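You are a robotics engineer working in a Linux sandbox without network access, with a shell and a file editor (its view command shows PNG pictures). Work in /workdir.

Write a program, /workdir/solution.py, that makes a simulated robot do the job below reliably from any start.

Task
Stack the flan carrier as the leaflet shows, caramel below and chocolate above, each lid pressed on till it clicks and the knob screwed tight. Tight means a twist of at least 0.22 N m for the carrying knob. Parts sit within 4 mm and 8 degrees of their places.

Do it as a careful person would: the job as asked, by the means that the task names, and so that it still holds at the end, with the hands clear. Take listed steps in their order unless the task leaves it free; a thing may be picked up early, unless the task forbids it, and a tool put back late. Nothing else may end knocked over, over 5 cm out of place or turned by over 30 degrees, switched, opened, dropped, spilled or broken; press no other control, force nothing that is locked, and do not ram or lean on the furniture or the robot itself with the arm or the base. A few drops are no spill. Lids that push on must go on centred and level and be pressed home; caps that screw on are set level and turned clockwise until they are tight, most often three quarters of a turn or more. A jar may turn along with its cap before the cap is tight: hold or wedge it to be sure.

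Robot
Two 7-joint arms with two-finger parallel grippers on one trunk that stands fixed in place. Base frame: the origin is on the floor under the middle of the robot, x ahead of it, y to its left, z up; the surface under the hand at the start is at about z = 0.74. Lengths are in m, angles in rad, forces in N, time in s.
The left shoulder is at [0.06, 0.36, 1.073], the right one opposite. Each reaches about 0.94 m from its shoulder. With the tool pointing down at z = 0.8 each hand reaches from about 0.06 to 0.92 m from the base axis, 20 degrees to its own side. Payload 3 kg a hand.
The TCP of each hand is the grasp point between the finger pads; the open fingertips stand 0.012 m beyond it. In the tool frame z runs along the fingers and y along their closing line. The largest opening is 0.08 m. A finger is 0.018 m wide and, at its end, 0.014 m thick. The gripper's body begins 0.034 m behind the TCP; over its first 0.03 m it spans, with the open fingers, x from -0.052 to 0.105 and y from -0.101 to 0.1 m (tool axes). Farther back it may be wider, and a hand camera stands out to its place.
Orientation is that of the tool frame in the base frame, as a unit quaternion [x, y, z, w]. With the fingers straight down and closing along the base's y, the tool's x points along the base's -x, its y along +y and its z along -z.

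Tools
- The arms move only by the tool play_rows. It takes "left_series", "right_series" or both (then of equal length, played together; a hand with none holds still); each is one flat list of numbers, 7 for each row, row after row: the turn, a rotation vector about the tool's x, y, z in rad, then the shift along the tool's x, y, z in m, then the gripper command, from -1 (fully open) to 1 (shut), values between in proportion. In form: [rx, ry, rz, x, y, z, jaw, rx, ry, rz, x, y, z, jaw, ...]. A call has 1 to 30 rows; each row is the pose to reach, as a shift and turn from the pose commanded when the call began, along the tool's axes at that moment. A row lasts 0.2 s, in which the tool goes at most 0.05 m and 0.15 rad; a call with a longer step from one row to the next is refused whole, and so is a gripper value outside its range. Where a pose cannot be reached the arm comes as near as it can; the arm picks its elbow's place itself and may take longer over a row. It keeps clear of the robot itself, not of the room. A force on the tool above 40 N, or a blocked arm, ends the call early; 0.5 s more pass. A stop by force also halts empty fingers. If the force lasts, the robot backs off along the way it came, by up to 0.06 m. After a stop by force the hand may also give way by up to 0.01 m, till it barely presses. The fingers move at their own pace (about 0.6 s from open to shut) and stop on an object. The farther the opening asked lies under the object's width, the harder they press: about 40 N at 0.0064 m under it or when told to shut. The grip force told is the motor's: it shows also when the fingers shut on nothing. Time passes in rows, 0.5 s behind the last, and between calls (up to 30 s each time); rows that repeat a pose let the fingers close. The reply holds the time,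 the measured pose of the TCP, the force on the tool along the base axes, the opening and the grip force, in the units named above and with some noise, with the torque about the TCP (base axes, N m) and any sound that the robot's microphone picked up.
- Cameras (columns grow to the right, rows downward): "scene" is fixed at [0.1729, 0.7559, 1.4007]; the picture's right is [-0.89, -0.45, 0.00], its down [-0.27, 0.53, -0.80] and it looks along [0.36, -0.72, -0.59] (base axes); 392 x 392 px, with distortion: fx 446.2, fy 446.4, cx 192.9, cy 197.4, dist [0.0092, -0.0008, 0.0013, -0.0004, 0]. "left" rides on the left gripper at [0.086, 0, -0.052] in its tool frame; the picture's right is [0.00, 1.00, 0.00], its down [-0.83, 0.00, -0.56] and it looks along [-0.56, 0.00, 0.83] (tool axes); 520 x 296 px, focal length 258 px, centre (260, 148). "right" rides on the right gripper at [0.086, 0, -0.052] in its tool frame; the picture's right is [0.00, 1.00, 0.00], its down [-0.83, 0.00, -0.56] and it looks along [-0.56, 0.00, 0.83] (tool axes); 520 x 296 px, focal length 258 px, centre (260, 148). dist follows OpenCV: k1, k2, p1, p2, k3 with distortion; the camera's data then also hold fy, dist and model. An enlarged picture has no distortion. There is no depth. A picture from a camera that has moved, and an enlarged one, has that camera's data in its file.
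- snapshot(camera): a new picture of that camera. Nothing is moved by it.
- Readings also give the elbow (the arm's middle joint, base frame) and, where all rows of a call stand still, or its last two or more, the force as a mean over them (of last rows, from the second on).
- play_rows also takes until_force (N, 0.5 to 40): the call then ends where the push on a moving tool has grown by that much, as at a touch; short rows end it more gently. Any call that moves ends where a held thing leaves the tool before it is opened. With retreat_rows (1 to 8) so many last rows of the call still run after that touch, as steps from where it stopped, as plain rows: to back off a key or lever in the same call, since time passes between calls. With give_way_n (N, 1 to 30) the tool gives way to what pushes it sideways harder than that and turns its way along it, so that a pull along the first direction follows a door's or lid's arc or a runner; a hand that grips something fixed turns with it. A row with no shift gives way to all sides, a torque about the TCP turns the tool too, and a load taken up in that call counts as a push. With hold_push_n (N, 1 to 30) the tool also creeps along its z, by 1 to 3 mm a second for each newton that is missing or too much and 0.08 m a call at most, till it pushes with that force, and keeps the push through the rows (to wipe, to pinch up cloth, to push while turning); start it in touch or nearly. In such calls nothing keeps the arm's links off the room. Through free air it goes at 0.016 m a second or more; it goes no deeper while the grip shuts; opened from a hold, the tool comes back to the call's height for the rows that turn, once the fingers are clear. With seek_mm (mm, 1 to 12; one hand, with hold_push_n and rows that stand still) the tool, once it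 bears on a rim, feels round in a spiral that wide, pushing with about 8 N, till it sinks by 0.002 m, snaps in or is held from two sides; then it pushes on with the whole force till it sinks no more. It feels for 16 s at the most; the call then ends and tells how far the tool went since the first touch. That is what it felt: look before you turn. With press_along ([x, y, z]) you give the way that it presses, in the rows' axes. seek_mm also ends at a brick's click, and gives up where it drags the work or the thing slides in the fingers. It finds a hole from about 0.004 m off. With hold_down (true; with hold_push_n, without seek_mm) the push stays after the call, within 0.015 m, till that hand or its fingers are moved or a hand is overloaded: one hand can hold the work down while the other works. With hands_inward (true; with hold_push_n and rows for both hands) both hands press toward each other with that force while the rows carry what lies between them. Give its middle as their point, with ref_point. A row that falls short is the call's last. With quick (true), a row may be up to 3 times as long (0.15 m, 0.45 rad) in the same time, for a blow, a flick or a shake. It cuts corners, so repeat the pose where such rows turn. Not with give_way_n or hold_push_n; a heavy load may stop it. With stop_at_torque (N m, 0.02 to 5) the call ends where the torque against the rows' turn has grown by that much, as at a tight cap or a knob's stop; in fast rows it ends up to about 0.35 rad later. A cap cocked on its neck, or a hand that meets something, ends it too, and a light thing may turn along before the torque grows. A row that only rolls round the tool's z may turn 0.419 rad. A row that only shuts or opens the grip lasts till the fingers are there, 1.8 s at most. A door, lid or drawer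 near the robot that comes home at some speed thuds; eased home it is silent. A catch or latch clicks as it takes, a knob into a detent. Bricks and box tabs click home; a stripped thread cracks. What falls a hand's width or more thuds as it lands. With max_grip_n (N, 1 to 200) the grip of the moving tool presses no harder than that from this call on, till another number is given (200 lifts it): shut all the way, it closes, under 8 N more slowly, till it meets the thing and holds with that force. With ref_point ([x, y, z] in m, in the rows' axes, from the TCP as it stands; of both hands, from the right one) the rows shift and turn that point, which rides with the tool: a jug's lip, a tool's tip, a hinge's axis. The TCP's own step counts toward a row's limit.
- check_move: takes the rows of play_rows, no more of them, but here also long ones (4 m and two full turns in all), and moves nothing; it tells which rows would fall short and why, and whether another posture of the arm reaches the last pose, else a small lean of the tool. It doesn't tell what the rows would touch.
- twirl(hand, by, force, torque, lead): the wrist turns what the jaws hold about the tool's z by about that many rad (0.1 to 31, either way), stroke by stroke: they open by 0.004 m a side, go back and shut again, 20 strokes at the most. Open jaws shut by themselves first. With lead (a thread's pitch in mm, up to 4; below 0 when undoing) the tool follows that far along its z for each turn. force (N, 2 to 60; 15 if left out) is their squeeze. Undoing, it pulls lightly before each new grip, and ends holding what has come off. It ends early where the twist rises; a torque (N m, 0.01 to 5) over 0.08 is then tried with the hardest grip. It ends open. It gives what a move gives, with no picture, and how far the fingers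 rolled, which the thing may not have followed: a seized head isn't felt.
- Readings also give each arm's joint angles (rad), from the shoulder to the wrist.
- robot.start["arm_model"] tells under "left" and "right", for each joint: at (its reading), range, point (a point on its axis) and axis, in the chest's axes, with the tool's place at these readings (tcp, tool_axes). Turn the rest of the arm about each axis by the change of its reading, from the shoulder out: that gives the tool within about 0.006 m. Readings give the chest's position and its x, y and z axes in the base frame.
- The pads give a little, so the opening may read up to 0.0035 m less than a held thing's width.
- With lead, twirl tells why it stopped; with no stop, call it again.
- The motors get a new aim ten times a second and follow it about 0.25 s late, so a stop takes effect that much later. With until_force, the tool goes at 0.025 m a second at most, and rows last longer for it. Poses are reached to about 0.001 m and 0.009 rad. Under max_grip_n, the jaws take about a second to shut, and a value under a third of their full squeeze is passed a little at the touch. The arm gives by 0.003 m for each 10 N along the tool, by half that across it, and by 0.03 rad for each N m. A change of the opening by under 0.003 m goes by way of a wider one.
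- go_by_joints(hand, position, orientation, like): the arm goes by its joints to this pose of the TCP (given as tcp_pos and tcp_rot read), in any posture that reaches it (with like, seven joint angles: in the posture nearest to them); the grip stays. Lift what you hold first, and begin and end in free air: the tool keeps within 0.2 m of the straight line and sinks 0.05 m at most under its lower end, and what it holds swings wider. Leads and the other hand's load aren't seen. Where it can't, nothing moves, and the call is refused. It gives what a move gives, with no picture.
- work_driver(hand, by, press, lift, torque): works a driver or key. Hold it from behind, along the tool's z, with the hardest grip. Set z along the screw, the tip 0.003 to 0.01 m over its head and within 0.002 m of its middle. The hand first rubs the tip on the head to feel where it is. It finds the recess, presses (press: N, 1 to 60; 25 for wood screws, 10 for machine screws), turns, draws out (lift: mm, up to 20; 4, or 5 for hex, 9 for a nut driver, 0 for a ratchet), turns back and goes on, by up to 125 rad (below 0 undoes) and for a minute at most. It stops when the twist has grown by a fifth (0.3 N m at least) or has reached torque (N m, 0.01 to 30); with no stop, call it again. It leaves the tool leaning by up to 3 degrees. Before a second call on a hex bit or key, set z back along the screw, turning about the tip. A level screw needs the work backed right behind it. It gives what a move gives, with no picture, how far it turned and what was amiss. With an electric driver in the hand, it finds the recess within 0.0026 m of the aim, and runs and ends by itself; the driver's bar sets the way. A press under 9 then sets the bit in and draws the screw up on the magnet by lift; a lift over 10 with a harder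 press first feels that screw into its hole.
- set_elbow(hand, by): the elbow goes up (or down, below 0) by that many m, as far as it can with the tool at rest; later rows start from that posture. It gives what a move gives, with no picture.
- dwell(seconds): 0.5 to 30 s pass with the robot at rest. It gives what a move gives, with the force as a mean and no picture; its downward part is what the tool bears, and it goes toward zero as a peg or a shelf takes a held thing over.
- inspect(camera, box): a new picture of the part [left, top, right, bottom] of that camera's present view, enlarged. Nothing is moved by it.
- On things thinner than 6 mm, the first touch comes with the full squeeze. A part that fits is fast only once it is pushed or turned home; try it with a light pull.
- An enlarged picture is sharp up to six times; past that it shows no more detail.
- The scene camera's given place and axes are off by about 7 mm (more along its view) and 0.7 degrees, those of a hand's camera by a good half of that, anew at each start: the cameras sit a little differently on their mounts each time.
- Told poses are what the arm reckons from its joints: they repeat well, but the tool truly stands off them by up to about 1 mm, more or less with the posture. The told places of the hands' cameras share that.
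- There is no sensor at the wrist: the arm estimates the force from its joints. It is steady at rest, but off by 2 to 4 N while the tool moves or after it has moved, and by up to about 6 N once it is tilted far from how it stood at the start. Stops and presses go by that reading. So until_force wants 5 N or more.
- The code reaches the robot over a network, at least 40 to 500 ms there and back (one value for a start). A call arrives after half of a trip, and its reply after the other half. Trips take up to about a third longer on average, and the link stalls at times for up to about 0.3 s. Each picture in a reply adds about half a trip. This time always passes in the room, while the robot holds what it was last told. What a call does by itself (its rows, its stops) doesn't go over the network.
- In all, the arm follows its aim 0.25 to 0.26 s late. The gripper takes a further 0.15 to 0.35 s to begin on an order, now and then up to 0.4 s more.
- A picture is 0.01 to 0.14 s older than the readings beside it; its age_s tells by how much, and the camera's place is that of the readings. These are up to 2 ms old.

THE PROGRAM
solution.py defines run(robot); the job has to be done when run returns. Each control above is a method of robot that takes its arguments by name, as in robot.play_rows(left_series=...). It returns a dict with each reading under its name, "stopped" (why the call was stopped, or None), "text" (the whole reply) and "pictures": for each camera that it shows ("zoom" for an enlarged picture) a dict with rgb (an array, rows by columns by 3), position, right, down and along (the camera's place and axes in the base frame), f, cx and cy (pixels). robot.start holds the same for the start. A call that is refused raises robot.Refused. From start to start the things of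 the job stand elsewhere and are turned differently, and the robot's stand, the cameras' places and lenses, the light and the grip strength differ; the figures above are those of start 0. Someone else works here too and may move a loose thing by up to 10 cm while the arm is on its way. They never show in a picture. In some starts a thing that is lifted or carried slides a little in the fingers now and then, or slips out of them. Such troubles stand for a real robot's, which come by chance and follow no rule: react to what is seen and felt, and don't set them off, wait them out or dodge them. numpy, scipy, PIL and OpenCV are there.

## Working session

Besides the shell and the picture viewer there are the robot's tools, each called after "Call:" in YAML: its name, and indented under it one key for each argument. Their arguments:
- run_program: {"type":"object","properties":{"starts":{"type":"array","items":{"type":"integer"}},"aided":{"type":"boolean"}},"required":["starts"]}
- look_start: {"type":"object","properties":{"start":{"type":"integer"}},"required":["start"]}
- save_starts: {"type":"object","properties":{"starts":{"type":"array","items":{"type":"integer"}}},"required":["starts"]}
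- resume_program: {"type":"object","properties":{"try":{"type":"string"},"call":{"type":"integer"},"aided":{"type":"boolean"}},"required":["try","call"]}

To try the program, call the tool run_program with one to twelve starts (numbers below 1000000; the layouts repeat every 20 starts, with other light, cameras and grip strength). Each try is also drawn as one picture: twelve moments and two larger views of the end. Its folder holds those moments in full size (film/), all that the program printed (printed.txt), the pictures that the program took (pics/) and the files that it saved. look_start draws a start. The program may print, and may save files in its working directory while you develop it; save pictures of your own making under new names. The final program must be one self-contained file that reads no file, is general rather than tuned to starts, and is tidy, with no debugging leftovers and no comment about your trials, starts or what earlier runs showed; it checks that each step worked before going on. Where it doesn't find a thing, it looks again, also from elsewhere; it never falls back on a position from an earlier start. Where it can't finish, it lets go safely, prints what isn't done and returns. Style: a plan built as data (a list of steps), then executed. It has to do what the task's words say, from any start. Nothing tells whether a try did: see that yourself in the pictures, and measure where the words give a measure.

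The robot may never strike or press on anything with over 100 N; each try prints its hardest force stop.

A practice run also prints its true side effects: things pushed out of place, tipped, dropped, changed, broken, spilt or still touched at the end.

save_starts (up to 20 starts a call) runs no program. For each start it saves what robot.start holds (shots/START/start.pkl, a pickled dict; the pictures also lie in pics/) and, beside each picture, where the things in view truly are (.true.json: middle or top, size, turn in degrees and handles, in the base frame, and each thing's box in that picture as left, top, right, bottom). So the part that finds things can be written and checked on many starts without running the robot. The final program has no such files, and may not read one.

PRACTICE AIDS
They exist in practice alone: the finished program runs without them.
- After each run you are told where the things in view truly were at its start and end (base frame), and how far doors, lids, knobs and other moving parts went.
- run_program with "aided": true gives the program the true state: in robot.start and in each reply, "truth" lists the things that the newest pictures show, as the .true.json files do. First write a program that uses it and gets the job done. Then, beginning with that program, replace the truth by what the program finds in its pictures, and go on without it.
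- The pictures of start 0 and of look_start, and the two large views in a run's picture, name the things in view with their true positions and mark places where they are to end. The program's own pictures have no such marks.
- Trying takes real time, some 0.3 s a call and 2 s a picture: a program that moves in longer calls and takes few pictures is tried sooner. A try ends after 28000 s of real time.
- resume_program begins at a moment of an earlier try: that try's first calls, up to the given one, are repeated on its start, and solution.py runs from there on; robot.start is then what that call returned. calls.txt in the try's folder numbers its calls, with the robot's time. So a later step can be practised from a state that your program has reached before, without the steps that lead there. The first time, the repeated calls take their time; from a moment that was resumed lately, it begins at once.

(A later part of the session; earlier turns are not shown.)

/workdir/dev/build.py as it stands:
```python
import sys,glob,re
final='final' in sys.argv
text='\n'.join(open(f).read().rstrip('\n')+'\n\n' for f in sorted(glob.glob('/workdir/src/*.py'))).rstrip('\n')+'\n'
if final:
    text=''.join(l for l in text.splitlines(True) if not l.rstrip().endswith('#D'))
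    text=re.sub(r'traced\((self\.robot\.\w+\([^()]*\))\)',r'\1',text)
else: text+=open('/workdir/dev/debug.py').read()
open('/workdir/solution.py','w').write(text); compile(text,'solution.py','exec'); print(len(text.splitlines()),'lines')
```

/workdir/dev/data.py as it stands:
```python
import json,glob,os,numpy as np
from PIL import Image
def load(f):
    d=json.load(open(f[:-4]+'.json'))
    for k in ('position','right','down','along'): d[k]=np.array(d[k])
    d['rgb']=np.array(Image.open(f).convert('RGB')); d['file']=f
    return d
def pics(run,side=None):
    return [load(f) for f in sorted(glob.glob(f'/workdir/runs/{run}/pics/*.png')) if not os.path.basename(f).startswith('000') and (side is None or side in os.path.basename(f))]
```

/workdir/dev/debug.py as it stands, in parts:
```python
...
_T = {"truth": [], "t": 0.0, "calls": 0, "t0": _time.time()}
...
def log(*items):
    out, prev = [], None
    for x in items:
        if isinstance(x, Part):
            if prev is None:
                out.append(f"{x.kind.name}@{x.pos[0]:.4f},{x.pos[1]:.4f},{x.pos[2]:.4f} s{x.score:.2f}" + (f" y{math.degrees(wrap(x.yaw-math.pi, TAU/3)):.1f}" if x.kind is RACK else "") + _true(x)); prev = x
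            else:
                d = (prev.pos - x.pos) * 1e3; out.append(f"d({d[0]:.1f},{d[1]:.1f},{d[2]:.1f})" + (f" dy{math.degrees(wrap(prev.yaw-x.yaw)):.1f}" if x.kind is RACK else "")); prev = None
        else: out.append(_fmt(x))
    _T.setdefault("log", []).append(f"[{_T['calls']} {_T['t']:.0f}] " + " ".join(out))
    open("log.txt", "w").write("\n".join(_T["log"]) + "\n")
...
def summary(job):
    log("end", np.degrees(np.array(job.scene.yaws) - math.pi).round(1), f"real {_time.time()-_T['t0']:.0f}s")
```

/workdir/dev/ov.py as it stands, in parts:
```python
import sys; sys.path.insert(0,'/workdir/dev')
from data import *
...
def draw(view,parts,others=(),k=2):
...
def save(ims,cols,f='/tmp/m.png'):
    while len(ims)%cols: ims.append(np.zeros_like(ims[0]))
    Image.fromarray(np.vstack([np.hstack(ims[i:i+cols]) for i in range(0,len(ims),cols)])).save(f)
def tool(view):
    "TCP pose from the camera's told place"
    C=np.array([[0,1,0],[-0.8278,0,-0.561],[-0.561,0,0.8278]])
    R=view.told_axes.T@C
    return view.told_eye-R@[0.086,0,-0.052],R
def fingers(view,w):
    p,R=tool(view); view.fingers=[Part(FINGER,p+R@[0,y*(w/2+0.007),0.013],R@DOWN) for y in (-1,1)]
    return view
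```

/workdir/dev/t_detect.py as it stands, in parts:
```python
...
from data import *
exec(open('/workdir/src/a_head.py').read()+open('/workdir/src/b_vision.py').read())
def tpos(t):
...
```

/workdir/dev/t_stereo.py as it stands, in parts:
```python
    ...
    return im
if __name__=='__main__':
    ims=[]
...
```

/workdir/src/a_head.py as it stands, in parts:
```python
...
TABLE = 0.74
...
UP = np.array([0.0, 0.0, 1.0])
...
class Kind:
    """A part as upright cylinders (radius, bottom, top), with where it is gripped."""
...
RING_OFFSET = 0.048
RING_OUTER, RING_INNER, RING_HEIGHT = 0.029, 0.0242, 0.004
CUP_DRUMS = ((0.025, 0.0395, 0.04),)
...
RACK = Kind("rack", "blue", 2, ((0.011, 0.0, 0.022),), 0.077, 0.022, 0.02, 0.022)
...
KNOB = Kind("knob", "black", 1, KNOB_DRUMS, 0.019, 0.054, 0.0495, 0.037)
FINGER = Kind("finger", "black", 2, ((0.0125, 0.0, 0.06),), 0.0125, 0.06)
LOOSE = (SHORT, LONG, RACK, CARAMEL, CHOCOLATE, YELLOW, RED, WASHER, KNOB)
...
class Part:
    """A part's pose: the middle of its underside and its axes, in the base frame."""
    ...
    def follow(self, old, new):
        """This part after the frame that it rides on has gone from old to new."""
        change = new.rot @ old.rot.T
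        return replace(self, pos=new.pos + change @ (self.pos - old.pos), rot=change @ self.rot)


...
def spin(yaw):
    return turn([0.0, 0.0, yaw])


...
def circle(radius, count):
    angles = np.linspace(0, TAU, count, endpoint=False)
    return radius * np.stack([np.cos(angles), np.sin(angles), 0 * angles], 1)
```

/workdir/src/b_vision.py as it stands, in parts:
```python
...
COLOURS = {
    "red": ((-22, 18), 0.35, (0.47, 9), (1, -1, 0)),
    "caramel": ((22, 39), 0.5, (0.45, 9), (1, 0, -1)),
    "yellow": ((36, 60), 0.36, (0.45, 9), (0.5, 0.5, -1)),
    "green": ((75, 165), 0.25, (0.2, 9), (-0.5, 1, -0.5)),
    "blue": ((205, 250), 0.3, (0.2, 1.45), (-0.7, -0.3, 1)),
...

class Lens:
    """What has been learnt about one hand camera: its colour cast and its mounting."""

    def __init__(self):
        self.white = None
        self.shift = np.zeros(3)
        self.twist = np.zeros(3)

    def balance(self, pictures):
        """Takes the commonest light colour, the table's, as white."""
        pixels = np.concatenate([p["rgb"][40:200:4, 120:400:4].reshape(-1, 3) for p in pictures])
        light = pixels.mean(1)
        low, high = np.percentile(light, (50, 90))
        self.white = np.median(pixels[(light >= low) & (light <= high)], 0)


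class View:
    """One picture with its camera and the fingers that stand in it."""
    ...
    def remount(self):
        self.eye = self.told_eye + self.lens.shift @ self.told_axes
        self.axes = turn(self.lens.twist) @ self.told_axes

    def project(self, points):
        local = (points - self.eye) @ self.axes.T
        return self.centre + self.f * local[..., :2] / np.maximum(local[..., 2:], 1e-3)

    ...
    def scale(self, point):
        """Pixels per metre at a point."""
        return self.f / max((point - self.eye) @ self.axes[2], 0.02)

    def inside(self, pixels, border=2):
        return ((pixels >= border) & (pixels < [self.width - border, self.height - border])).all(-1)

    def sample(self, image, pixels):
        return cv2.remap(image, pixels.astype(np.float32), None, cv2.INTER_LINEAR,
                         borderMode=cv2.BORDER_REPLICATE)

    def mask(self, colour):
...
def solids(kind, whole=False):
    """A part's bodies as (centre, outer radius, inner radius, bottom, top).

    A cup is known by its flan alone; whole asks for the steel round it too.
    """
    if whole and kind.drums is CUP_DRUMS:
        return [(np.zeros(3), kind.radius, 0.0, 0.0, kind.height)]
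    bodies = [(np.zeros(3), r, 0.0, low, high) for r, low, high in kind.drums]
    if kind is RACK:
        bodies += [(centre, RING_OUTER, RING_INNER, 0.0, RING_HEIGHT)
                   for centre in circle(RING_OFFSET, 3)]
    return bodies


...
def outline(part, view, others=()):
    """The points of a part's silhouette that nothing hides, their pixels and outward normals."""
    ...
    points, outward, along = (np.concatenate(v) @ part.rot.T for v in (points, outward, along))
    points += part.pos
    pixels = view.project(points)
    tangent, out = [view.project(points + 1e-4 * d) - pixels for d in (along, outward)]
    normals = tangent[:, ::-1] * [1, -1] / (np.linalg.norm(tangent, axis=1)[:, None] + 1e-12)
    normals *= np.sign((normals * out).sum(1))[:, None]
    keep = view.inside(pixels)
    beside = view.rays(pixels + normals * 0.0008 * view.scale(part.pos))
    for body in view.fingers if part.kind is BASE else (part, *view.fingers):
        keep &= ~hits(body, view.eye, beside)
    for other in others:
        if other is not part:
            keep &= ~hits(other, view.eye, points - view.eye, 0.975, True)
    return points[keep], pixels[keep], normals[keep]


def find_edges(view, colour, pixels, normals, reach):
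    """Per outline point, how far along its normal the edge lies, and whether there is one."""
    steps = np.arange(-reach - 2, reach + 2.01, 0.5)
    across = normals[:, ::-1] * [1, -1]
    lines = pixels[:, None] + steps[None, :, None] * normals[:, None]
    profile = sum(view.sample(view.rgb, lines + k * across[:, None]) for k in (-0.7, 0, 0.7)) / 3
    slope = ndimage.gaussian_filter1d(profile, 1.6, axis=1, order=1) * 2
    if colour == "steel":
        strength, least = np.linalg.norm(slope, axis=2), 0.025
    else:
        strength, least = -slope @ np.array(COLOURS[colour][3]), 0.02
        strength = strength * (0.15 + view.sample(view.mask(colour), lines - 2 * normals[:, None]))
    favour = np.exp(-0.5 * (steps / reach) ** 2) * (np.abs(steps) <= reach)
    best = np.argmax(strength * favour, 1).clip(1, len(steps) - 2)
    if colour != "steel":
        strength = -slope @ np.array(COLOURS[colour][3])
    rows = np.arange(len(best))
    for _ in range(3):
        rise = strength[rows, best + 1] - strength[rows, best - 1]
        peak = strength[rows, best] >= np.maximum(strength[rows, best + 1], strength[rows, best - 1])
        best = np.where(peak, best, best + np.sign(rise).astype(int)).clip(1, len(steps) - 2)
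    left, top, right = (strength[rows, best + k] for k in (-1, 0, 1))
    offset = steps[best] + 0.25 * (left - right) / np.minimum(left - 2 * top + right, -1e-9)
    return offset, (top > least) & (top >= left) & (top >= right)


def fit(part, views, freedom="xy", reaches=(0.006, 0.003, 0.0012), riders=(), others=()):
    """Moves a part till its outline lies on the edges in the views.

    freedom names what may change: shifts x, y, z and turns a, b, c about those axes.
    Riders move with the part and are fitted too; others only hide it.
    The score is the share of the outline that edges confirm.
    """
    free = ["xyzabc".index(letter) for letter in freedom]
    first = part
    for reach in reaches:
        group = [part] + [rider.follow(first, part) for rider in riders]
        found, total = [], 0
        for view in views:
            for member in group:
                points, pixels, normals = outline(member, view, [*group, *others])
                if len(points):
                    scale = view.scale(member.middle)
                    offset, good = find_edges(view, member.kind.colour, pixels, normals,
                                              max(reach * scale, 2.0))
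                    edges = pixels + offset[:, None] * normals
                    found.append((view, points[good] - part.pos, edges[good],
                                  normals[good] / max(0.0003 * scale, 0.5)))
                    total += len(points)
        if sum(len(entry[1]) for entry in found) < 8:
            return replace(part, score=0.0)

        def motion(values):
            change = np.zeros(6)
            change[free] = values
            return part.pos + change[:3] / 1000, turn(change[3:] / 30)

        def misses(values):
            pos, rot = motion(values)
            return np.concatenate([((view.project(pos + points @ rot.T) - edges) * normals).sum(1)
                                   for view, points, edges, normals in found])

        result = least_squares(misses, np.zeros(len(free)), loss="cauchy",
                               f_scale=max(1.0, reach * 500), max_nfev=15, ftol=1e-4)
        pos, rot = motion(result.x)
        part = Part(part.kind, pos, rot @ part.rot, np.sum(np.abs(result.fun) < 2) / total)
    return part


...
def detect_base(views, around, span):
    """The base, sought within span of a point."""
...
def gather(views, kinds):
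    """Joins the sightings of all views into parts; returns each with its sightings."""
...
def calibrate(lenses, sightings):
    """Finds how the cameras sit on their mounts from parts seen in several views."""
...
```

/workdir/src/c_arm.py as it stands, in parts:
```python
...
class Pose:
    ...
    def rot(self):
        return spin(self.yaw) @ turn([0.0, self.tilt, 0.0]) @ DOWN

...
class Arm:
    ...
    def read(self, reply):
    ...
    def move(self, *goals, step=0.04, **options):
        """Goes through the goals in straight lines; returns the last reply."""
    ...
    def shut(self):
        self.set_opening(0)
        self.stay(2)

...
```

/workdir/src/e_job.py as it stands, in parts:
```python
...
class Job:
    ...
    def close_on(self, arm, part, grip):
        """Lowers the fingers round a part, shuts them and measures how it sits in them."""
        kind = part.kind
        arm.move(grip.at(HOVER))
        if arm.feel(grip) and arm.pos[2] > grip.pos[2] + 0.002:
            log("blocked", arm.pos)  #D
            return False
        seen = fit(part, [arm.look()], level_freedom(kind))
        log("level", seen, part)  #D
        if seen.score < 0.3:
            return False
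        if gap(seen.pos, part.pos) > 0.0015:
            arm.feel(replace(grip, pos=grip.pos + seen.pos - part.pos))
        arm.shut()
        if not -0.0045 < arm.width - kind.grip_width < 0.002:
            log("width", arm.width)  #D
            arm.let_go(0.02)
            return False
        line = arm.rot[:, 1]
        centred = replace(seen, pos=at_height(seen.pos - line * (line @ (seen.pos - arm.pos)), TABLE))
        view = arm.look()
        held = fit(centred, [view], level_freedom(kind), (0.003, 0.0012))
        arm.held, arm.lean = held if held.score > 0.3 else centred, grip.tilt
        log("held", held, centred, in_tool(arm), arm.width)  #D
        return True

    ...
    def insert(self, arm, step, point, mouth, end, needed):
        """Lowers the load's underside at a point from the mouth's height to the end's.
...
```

View /tmp/m.png

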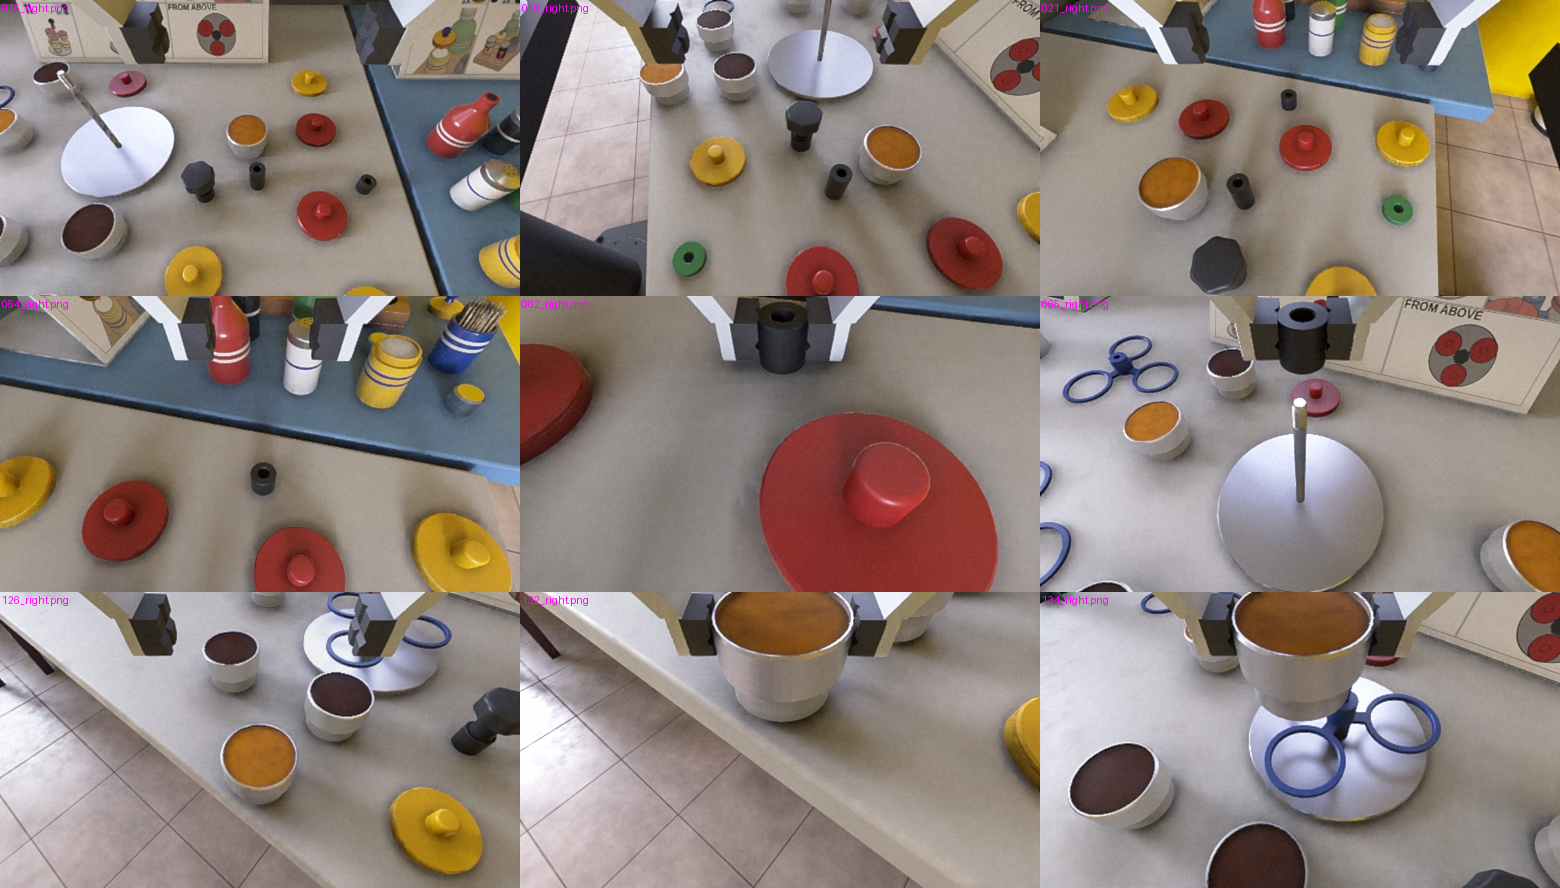

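```bash
cd /workdir && cat > dev/t_joint.py <<'EOF'
import sys; sys.path.insert(0,'/workdir/dev')
from ov import *
import time
def setup(run,last):
    lenses={}; views=[]
    for side in ('right','left'):
        P=[p for p in pics(run,side) if int(p['file'].split('/')[-1][:3])<=last]
        lenses[side]=Lens(); lenses[side].balance(P[:11 if side=='left' else 7]); views+=[fingers(View(p,lenses[side]),0.08) for p in P]
    return lenses,views
def joint(lenses,S,extra=(),dims=True):
    L=list(lenses.values()); parts=[replace(g[0][1],pos=np.median([p.pos for _,p in g],0)) for g in S]
    ex=np.zeros((2,4)); keys={}
    for it in range(3):
        rows=[]
        for n,g in enumerate(S):
            for v,p in g:
                pts,px,nr=outline(parts[n],v,parts)
                if len(pts)<8: continue
                sc=v.scale(p.middle); off,good=find_edges(v,p.kind.colour,px,nr,max(0.002*sc,2.5))
                loc=pts-parts[n].pos; 
                ids=np.full(len(pts),-1); out=np.zeros_like(pts)
                for b,(c,o,i,lo,hi) in enumerate(solids(p.kind)):
                    d=(loc-parts[n].rot@c)*[1,1,0]; r=np.linalg.norm(d,axis=1)
                    for nm,R in (('o',o),('i',i)):
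                        m=(abs(r-R)<1e-5)&(loc[:,2]>lo-1e-5)&(loc[:,2]<hi+1e-5)
                        for zn,zm in (('lo',abs(loc[:,2]-lo)<1e-5),('hi',abs(loc[:,2]-hi)<1e-5),('side',(loc[:,2]>lo+1e-5)&(loc[:,2]<hi-1e-5))):
                            if (m&zm).any(): ids[m&zm]=keys.setdefault((p.kind.name,min(b,1) if p.kind is RACK else b,nm,zn),len(keys)); out[m&zm]=d[m&zm]/R
                rows.append((v,n,loc[good],(px+off[:,None]*nr)[good],nr[good],ids[good],out[good]))
        N=len(parts)
        def f(x):
            for l,m in zip(L,x[:12].reshape(2,6)): l.shift,l.twist=m[:3]/1000,m[3:]/500
            e=x[12:20].reshape(2,4); P=x[20:20+2*N].reshape(-1,2)/1000; D=x[20+2*N:].reshape(-1,2)/1000*dims
            for v in {r[0] for r in rows}: v.remount()
            res=[]
            for v,n,loc,ed,nr,ids,out in rows:
                k=e[L.index(v.lens)]
                q=v.project(np.r_[P[n],TABLE]+loc+out*D[ids,:1]+UP*D[ids,1:])-v.centre
                q=q*(1+k[0]/100*('f' in extra)+k[1]/100*('k' in extra)*(q**2).sum(1,keepdims=True)/258**2)+v.centre+k[2:]*('c' in extra)
                res.append(((q-ed)*nr).sum(1))
            return np.concatenate(res+[x[:20]*0.02,x[20+2*N:]*0.5])
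        x0=np.r_[np.concatenate([np.r_[l.shift*1000,l.twist*500] for l in L]),ex.ravel(),np.array([p.pos[:2] for p in parts]).ravel()*1000,np.zeros(2*len(keys))]
        r=least_squares(f,x0,loss='soft_l1',f_scale=0.3,max_nfev=12); f(r.x); ex=r.x[12:20].reshape(2,4)
        for p,q in zip(parts,r.x[20:20+2*N].reshape(-1,2)): p.pos=np.r_[q/1000,TABLE]
    print(extra,dims,'cost',round(r.cost),'med',np.median(abs(r.fun)).round(3),[((l.shift*1e3).round(1).tolist(),np.degrees(l.twist).round(2).tolist()) for l in L],ex.round(2).tolist())
    if dims:
        D=r.x[20+2*N:].reshape(-1,2)
        print('; '.join(f"{k[0]} {k[1]}{k[2]} {k[3]} r{D[i,0]:+.1f} z{D[i,1]:+.1f}" for k,i in sorted(keys.items()) if k[3]!='side'))
if __name__=='__main__':
    lenses,views=setup(sys.argv[1],int(sys.argv[2]))
    S=calibrate(list(lenses.values()),[g for _,g in gather(views,LOOSE)])
    print([((l.shift*1e3).round(1).tolist(),np.degrees(l.twist).round(2).tolist()) for l in lenses.values()])
    S=[g for p,g in gather(views,LOOSE) if p.score>0.9]
    b=detect_base(views,(0.6,0.1),0.35); S.append([(v,b) for v in views if v.inside(v.project(b.pos))])
    joint(lenses,S,(),False); joint(lenses,S,(),True); joint(lenses,S,'fkc',True)
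EOF
time python dev/t_joint.py 016_start0 50
```

```text
[([-0.7, -3.9, -5.1], [-0.04, -0.42, 0.16]), ([-7.0, -2.8, -0.9], [-0.05, 0.31, -0.15])]
() False cost 1448 med 0.39 [([0.8, -3.2, -8.5], [0.07, -0.15, 0.29]), ([-6.6, -3.0, -1.2], [0.03, 0.36, -0.14])] [[0.0, -0.0, -0.0, -0.0], [-0.0, -0.0, -0.0, 0.0]]
() True cost 696 med 0.188 [([0.4, -3.6, -7.0], [0.08, -0.24, 0.24]), ([-7.1, -2.5, -1.5], [-0.02, 0.3, -0.17])] [[-0.0, -0.0, 0.0, 0.0], [-0.0, 0.0, 0.0, 0.0]]
base 0o hi r-0.5 z-0.2; base 0o lo r-0.1 z-0.0; base 1o hi r-0.8 z+1.4; base 1o lo r-0.7 z+0.0; caramel cup 0o hi r-0.3 z-1.2; caramel cup 0o lo r-0.2 z+1.1; chocolate cup 0o hi r-0.1 z-0.4; chocolate cup 0o lo r-0.0 z+1.2; knob 0o hi r+1.6 z+0.2; knob 0o lo r+1.5 z+0.6; knob 2o hi r-0.8 z-0.5; knob 2o lo r-0.2 z+0.0; long spacer 0o hi r-0.3 z-1.1; long spacer 0o lo r-0.6 z-0.1; rack 0o hi r-0.5 z-0.0; rack 0o lo r-0.8 z-0.0; rack 1i hi r-0.3 z+0.0; rack 1i lo r-0.6 z+2.7; rack 1o hi r-0.1 z+0.3; rack 1o lo r-0.1 z+2.5; red lid 0o hi r-0.8 z-0.5; red lid 0o lo r-1.0 z+2.1; red lid 1o hi r-0.1 z-0.2; short spacer 0o hi r-0.5 z-0.1; short spacer 0o lo r-0.5 z+0.6; washer 0o hi r-0.6 z-0.3; washer 0o lo r-1.0 z+0.1; yellow lid 0o hi r-0.9 z-0.8; yellow lid 0o lo r-1.1 z+1.1; yellow lid 1o hi r-0.3 z-0.4
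fkc True cost 699 med 0.183 [([0.5, -3.8, -6.4], [0.02, -0.11, 0.24]), ([-6.8, -2.9, -0.9], [-0.1, 0.25, -0.18])] [[-0.06, -0.3, -0.52, -0.34], [-0.07, -0.02, 0.44, -0.54]]
base 0o hi r-0.5 z-0.4; base 0o lo r-0.1 z+0.4; base 1o hi r-0.9 z+1.3; base 1o lo r-1.1 z-0.4; caramel cup 0o hi r-0.3 z-1.5; caramel cup 0o lo r-0.2 z+0.7; chocolate cup 0o hi r-0.1 z-0.8; chocolate cup 0o lo r-0.0 z+0.9; knob 0o hi r+1.4 z+0.1; knob 0o lo r+1.4 z+0.2; knob 2o hi r-0.9 z-0.8; knob 2o lo r-0.2 z-0.1; long spacer 0o hi r-0.4 z-1.2; long spacer 0o lo r-0.6 z-0.1; rack 0o hi r-0.4 z-0.1; rack 0o lo r-1.0 z-0.2; rack 1i hi r-0.3 z-0.1; rack 1i lo r-0.6 z+2.6; rack 1o hi r-0.2 z+0.3; rack 1o lo r-0.1 z+2.5; red lid 0o hi r-0.8 z-0.8; red lid 0o lo r-1.0 z+1.9; red lid 1o hi r-0.3 z-0.5; short spacer 0o hi r-0.7 z-0.2; short spacer 0o lo r-0.5 z+0.4; washer 0o hi r-0.6 z-0.4; washer 0o lo r-0.9 z+0.1; yellow lid 0o hi r-0.9 z-1.1; yellow lid 0o lo r-1.1 z+0.8; yellow lid 1o hi r-0.9 z-0.6
real	1m4.307s
user	1m18.896s
sys	0m0.768s
```

```bash
cd /workdir && python - <<'EOF'
b=open('src/b_vision.py').read()
old=b[b.index('    slope = ndimage.gaussian_filter1d(profile'):b.index('    rows = np.arange(len(best))')]
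new='''    if colour not in ("steel", "black", "chocolate"):
        profile /= profile.mean(2, keepdims=True) * FLAT + 1 - FLAT
    slope = ndimage.gaussian_filter1d(profile, 1.6, axis=1, order=1) * 2
    favour = np.exp(-0.5 * (steps / reach) ** 2) * (np.abs(steps) <= reach)
    if colour == "steel":
        strength, least = np.linalg.norm(slope, axis=2), 0.025
    else:
        strength, least = -slope @ np.array(COLOURS[colour][3]), 0.02
        favour = favour * (0.15 + view.sample(view.mask(colour), lines - 2 * normals[:, None]))
    best = np.argmax(strength * favour, 1).clip(1, len(steps) - 2)
'''
b=b.replace(old,new).replace('class Lens:','import os\nFLAT = float(os.environ.get("FLAT", 0))\n\nclass Lens:')
open('src/b_vision.py','w').write(b)
t=open('dev/t_joint.py').read().replace("joint(lenses,S,(),False); joint(lenses,S,(),True); joint(lenses,S,'fkc',True)","joint(lenses,S,(),True)")
open('dev/t_joint.py','w').write(t)
EOF
export OMP_NUM_THREADS=1 OPENBLAS_NUM_THREADS=1; (FLAT=0.8 python dev/t_joint.py 016_start0 60 > /tmp/a.txt 2>&1 & FLAT=0 python dev/t_joint.py 016_start0 60 > /tmp/b.txt 2>&1; wait); cat /tmp/a.txt /tmp/b.txt
```

```text
[([-0.3, -4.0, -4.9], [-0.02, -0.38, 0.16]), ([-7.1, -2.6, -0.8], [-0.08, 0.3, -0.15])]
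() True cost 665 med 0.174 [([0.4, -3.9, -7.1], [0.12, -0.25, 0.23]), ([-7.1, -2.5, -1.5], [-0.02, 0.29, -0.17])] [[-0.0, -0.0, 0.0, -0.0], [0.0, 0.0, -0.0, 0.0]]
base 0o hi r-0.5 z-0.2; base 0o lo r-0.1 z-0.1; base 1o hi r-0.8 z+1.4; base 1o lo r-0.7 z-0.0; caramel cup 0o hi r-0.5 z-0.6; caramel cup 0o lo r-0.4 z+1.2; chocolate cup 0o hi r-0.1 z-0.4; chocolate cup 0o lo r+0.0 z+1.3; knob 0o hi r+1.6 z+0.2; knob 0o lo r+1.5 z+0.6; knob 2o hi r-0.8 z-0.6; knob 2o lo r-0.1 z+0.0; long spacer 0o hi r-0.3 z-1.4; long spacer 0o lo r-0.5 z-0.3; rack 0o hi r-0.4 z-0.4; rack 0o lo r-0.8 z+0.7; rack 1i hi r-0.0 z-0.4; rack 1i lo r-0.2 z+1.6; rack 1o hi r-0.4 z-0.2; rack 1o lo r-0.4 z+1.7; red lid 0o hi r-0.9 z-1.2; red lid 0o lo r-1.1 z+1.1; red lid 1o hi r-0.3 z-0.5; short spacer 0o hi r-0.4 z-0.4; short spacer 0o lo r-0.3 z+0.5; washer 0o hi r-0.8 z-0.5; washer 0o lo r-1.0 z-0.6; yellow lid 0o hi r-0.8 z-1.4; yellow lid 0o lo r-0.7 z+0.9; yellow lid 1o hi r-0.5 z-0.7
[([-0.4, -3.5, -5.5], [-0.07, -0.37, 0.21]), ([-6.9, -2.8, -0.9], [-0.03, 0.31, -0.14])]
() True cost 720 med 0.193 [([0.3, -3.6, -7.2], [0.08, -0.24, 0.25]), ([-7.1, -2.5, -1.5], [-0.02, 0.3, -0.17])] [[0.0, 0.0, -0.0, -0.0], [0.0, -0.0, 0.0, 0.0]]
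base 0o hi r-0.5 z-0.2; base 0o lo r-0.1 z+0.2; base 1o hi r-0.8 z+1.4; base 1o lo r-0.7 z+0.1; caramel cup 0o hi r-0.3 z-1.2; caramel cup 0o lo r-0.2 z+1.1; chocolate cup 0o hi r-0.1 z-0.4; chocolate cup 0o lo r-0.0 z+1.2; knob 0o hi r+1.6 z+0.2; knob 0o lo r+1.5 z+0.6; knob 2o hi r-0.8 z-0.5; knob 2o lo r-0.2 z+0.0; long spacer 0o hi r-0.3 z-1.0; long spacer 0o lo r-0.5 z-0.1; rack 0o hi r-0.5 z+0.0; rack 0o lo r-0.7 z+0.1; rack 1i hi r-0.3 z+0.0; rack 1i lo r-0.6 z+2.7; rack 1o hi r-0.1 z+0.3; rack 1o lo r-0.1 z+2.5; red lid 0o hi r-0.6 z-0.8; red lid 0o lo r-0.9 z+2.0; red lid 1o hi r-0.2 z-0.3; short spacer 0o hi r-0.4 z-0.3; short spacer 0o lo r-0.3 z+0.6; washer 0o hi r-0.6 z-0.3; washer 0o lo r-0.9 z+0.3; yellow lid 0o hi r-0.9 z-0.8; yellow lid 0o lo r-1.0 z+1.1; yellow lid 1o hi r-0.3 z-0.5
```

```bash
cd /workdir && python - <<'EOF'
b=open('src/b_vision.py').read()
b=b.replace('import os\nFLAT = float(os.environ.get("FLAT", 0))\n\n','').replace("* FLAT + 1 - FLAT","* 0.8 + 0.2")
b=b.replace('''    bodies = [(np.zeros(3), r, 0.0, low, high) for r, low, high in kind.drums]
    if kind is RACK:
        bodies += [(centre, RING_OUTER, RING_INNER, 0.0, RING_HEIGHT)
                   for centre in circle(RING_OFFSET, 3)]
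''','''    bodies = [(np.zeros(3), r, 0.0, low, high) for r, low, high in kind.drums]
    if kind is RACK:
        bodies += [(centre, *RING) for centre in circle(RING_OFFSET, 3)]
''')
b=b.replace('''                    found.append((view, points[good] - part.pos, edges[good],
                                  normals[good] / max(0.0003 * scale, 0.5)))
''','''                    found.append((view, points[good] - part.pos, edges[good], normals[good],
                                  max(0.0003 * scale, 0.5)))
''')
b=b.replace('''            change[free] = values
''','''            change[free] = values[1:]
''')
b=b.replace('''            return np.concatenate([((view.project(pos + points @ rot.T) - edges) * normals).sum(1)
                                   for view, points, edges, normals in found])

        result = least_squares(misses, np.zeros(len(free)), loss="cauchy",''','''            swell = values[0]
            return np.concatenate([np.full(6, swell / 2)] + [
                ((view.project(pos + points @ rot.T) - edges) * normals).sum(1) / noise + swell
                for view, points, edges, normals, noise in found])

        result = least_squares(misses, np.zeros(1 + len(free)), loss="cauchy",''')
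b=b.replace("np.sum(np.abs(result.fun) < 2) / total","np.sum(np.abs(result.fun[6:]) < 2) / total")
b=b.replace('''    Riders move with the part and are fitted too; others only hide it.
''','''    Riders move with the part and are fitted too; others only hide it. The outline
    may swell or shrink a little, as blur and light make it seem to.
''')
open('src/b_vision.py','w').write(b)
a=open('src/a_head.py').read()
s=a.index('RING_OUTER, RING_INNER'); e=a.index('FINGER = ')
a=a[:s]+'''RING = (0.0286, 0.0241, 0.0016, 0.0038)
CUP_DRUMS = ((0.0247, 0.0406, 0.0395),)
LID_DRUMS = ((0.0292, 0.001, 0.0073), (0.0076, 0.009, 0.022))
KNOB_DRUMS = ((0.0115, 0.0005, 0.02), (0.0075, 0.02, 0.04), (0.0175, 0.04, 0.053))

BASE = Kind("base", "steel", 1, ((0.0757, 0.0075, 0.008), (0.0035, 0.008, 0.136)), 0.076, 0.137)
SHORT = Kind("short spacer", "black", 1, ((0.0096, 0.0004, 0.0197),), 0.01, 0.02, 0.018, 0.02)
LONG = Kind("long spacer", "black", 1, ((0.0096, 0.0, 0.039),), 0.01, 0.04, 0.036, 0.02)
RACK = Kind("rack", "blue", 2, ((0.0105, 0.0005, 0.0217),), 0.077, 0.022, 0.02, 0.022)
CARAMEL = Kind("caramel cup", "caramel", 3, CUP_DRUMS, 0.027, 0.04, 0.037, 0.054)
CHOCOLATE = Kind("chocolate cup", "chocolate", 3, CUP_DRUMS, 0.027, 0.04, 0.037, 0.054)
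YELLOW = Kind("yellow lid", "yellow", 3, LID_DRUMS, 0.03, 0.023, 0.023, 0.016)
RED = Kind("red lid", "red", 3, LID_DRUMS, 0.03, 0.023, 0.023, 0.016)
WASHER = Kind("washer", "green", 1, ((0.0132, 0.0, 0.0075),), 0.014, 0.008, 0.0138, 0.028)
KNOB = Kind("knob", "black", 1, KNOB_DRUMS, 0.019, 0.054, 0.0495, 0.037)
'''+a[e:]
open('src/a_head.py','w').write(a)
EOF
cat > dev/t_ov1.py <<'EOF'
import sys; sys.path.insert(0,'/workdir/dev')
from t_joint import *
run='016_start0'
lenses,views=setup(run,50)
t=time.time(); S=calibrate(list(lenses.values()),[g for _,g in gather(views,LOOSE)])
print(time.time()-t,[((l.shift*1e3).round(1).tolist(),np.degrees(l.twist).round(2).tolist()) for l in lenses.values()])
ims=[]
def V(n,w): p=pic(run,n); return fingers(View(p,lenses['left' if 'left' in p['file'] else 'right']),w)
def held(v,kind,z):
    p,R=tool(v); h=fit(Part(kind,p-z*UP),[v],'xy',(0.004,0.002,0.0012)); print(kind.name,(R.T@(h.pos-p)*1e3).round(1),round(h.score,2)); return h
base=Part(BASE,np.array([0.59,0.08,0.74]))
v=V(62,0.018); h=held(v,SHORT,0.0165); ims.append(draw(v,[h]))
v=V(65,0.018); h=held(v,SHORT,0.0165); b=fit(base,[v],others=[h]); print(b.pos,b.score); ims.append(draw(v,[h,b]))
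v=V(132,0.053); h=held(v,CARAMEL,0.0371); ims.append(draw(v,[h]))
st=[Part(SHORT,np.array([0.59,0.08,0.748])),Part(RACK,np.array([0.59,0.08,0.768]),spin(math.pi))]
v=V(134,0.053); h=held(v,CARAMEL,0.0371); b=fit(base,[v],riders=st,others=[h]); print(b.pos,b.score); ims.append(draw(v,[h,b]+[s.follow(base,b) for s in st]))
save([i[:400,220:820] for i in ims[:1]]+[i[:592,220:820][:400] for i in ims[2:3]]+[ims[1][100:500,220:820],ims[3][100:500,220:820]],2)
EOF
python dev/t_ov1.py
```

```text
5.198792934417725 [([0.2, -3.5, -7.0], [0.06, -0.24, 0.21]), ([-7.1, -2.3, -1.4], [-0.06, 0.32, -0.15])]
short spacer [-0.4 -0.2 16.5] 1.0
short spacer [ 1.6 -0.2 16.5] 1.0
[0.59039187 0.07869936 0.74      ] 0.8837209302325582
caramel cup [-0.1  0.1 37.1] 0.0
caramel cup [-0.1  0.  37.1] 0.0
[0.59013958 0.07915123 0.74      ] 0.8445121951219512
```

View /tmp/m.png

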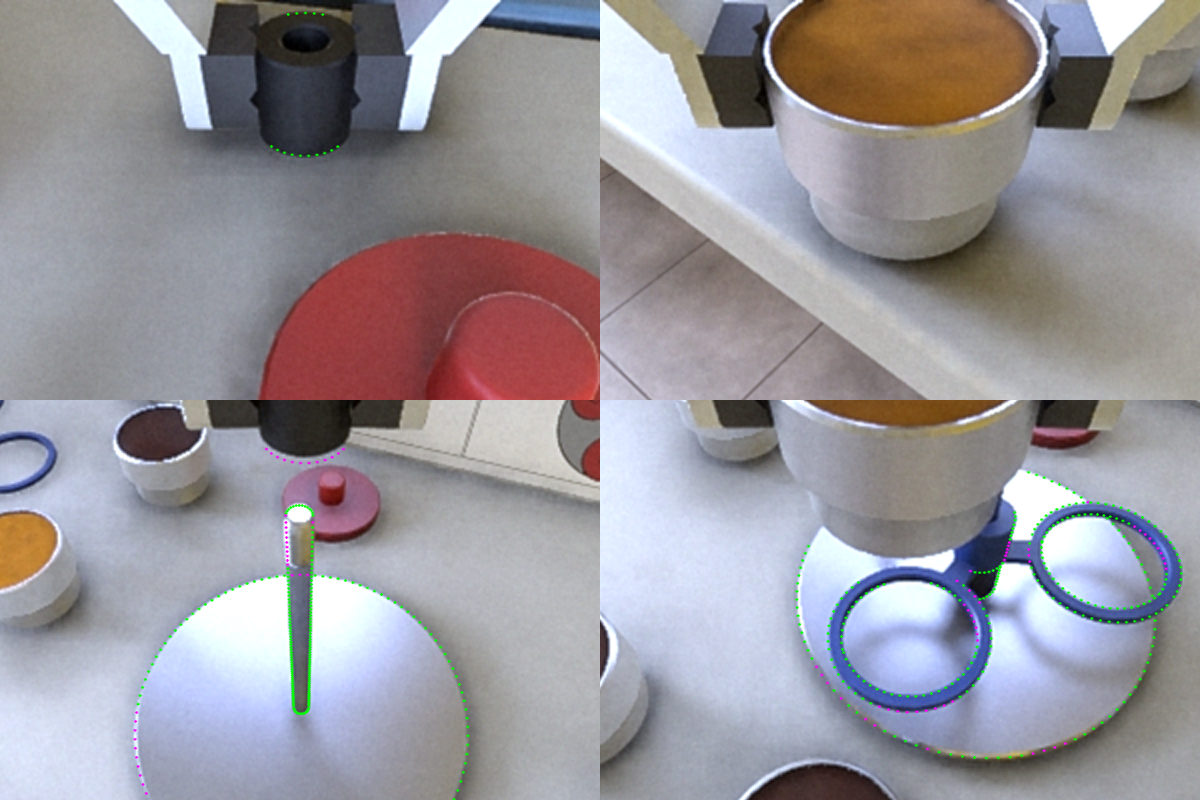

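```bash
cd /workdir && python - <<'EOF'
b=open('src/b_vision.py').read()
b=b.replace('''            swell = values[0]
            return np.concatenate([np.full(6, swell / 2)] + [''','''            swell = 1.5 * math.tanh(values[0])
            return np.concatenate([np.full(6, values[0] / 2)] + [''')
b=b.replace('''    for body in view.fingers if part.kind is BASE else (part, *view.fingers):
''','''    single = part.kind is BASE or len(solids(part.kind)) == 1
    for body in view.fingers if single else (part, *view.fingers):
''')
open('src/b_vision.py','w').write(b)
a=open('src/a_head.py').read().replace('((0.0125, 0.0, 0.06),), 0.0125','((0.0105, 0.0, 0.06),), 0.0105')
open('src/a_head.py','w').write(a)
e=open('src/e_job.py').read()
e=e.replace('''        arm.shut()
        if not -0.0045''','''        arm.move(replace(grip, pos=grip.pos + seen.pos - part.pos + 0.002 * arm.rot[:, 0]))  #D
        arm.shut()
        if not -0.0045''')
open('src/e_job.py','w').write(e)
d=open('dev/debug.py').read()
d=d.replace('''f"real {_time.time()-_T['t0']:.0f}s")''','''f"real {_time.time()-_T['t0']:.0f}s cpu {_time.process_time():.0f}s")''')
d=d.replace('''f"[{_T['calls']} {_T['t']:.0f}] "''','''f"[{_T['calls']} {_T['t']:.0f} {_time.time()-_T['t0']:.0f}] "''')
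open('dev/debug.py','w').write(d)
EOF
python dev/t_ov1.py; python dev/build.py; head -12 runs/016_start0/calls.txt
```

```text
5.663979768753052 [([0.2, -3.6, -7.0], [0.07, -0.24, 0.23]), ([-7.0, -2.3, -1.4], [-0.06, 0.32, -0.15])]
short spacer [-0.4 -0.2 16.5] 1.0
short spacer [-0.5 -0.2 16.5] 0.86
[0.59037718 0.0787082  0.74      ] 0.8837209302325582
caramel cup [-0.7  0.1 37.1] 0.82
caramel cup [-0.6  0.1 37.1] 0.82
[0.59014669 0.07916503 0.74      ] 0.8378378378378378
1327 lines
1 1.2 s play_rows
2 2.4 s play_rows
3 5.7 s play_rows
4 7.7 s play_rows
5 7.8 s snapshot
6 9.6 s play_rows
7 9.7 s snapshot
8 12.2 s play_rows
9 12.4 s snapshot
10 14.1 s play_rows
11 14.2 s snapshot
12 16.8 s play_rows
```

Call:
run_program:
  starts: [0]
  aided: true

```text
start 0: the program ran to its end; ended at 760 s after 444 calls; force stops 0; side effects: none; picture: runs/017_start0/film.png
truly, at the start (base frame, m): flan carrier base middle [0.59, 0.08, 0.808], turned -90.0 degrees; short spacer middle [0.532, -0.252, 0.75], turned 169.0 degrees; cup rack middle [0.468, 0.312, 0.751], turned -1.0 degrees; caramel flan cup middle [0.38, 0.074, 0.76], turned -141.0 degrees; caramel flan cup middle [0.596, -0.101, 0.76], turned 7.0 degrees; caramel flan cup middle [0.605, 0.239, 0.76], turned -79.0 degrees; long spacer middle [0.537, -0.115, 0.76], turned 93.0 degrees; cup rack middle [0.687, 0.356, 0.751], turned 2.0 degrees; chocolate flan cup middle [0.455, 0.169, 0.76], turned 131.0 degrees; chocolate flan cup middle [0.467, 0.058, 0.76], turned -107.0 degrees; chocolate flan cup middle [0.708, 0.209, 0.76], turned -54.0 degrees; thick washer middle [0.39, -0.144, 0.744], turned 24.0 degrees; flan lid middle [0.725, -0.2, 0.751], turned -14.0 degrees; flan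 lid middle [0.427, -0.05, 0.751], turned -79.0 degrees; flan lid middle [0.389, -0.227, 0.751], turned 164.0 degrees; flan lid middle [0.495, -0.192, 0.751], turned -89.0 degrees
truly, at the end (base frame, m): flan carrier base middle [0.591, 0.079, 0.808], turned -91.0 degrees; short spacer middle [0.591, 0.079, 0.758], turned -102.0 degrees; cup rack middle [0.598, 0.068, 0.779], turned 33.0 degrees; caramel flan cup middle [0.544, 0.077, 0.772], turned -147.0 degrees; caramel flan cup middle [0.617, 0.039, 0.772], turned -52.0 degrees; caramel flan cup middle [0.614, 0.122, 0.772], turned -43.0 degrees; long spacer middle [0.592, 0.079, 0.81], turned 138.0 degrees; cup rack middle [0.598, 0.069, 0.841], turned 29.0 degrees; chocolate flan cup middle [0.545, 0.081, 0.834], turned 105.0 degrees; chocolate flan cup middle [0.617, 0.12, 0.834], turned -56.0 degrees; chocolate flan cup middle [0.616, 0.038, 0.834], turned -124.0 degrees; thick washer middle [0.39, -0.144, 0.744], turned 24.0 degrees; flan lid middle [0.544, 0.077, 0.797], turned -47.0 degrees; flan lid middle [0.617, 0.039, 0.797], turned -165.0 degrees; flan lid middle [0.614, 0.122, 0.797], turned -104.0 degrees; flan lid middle [0.442, 0.076, 0.751], turned -109.0 degrees
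long spacer: the long spacer is not on the rod
red lid: the base was not found
red lid: the base was not found
red lid: the base was not found
red lid: the base was not found
red lid: the base was not found
Stopped: the base was not found
Not done: red lid, red lid, washer, knob
```

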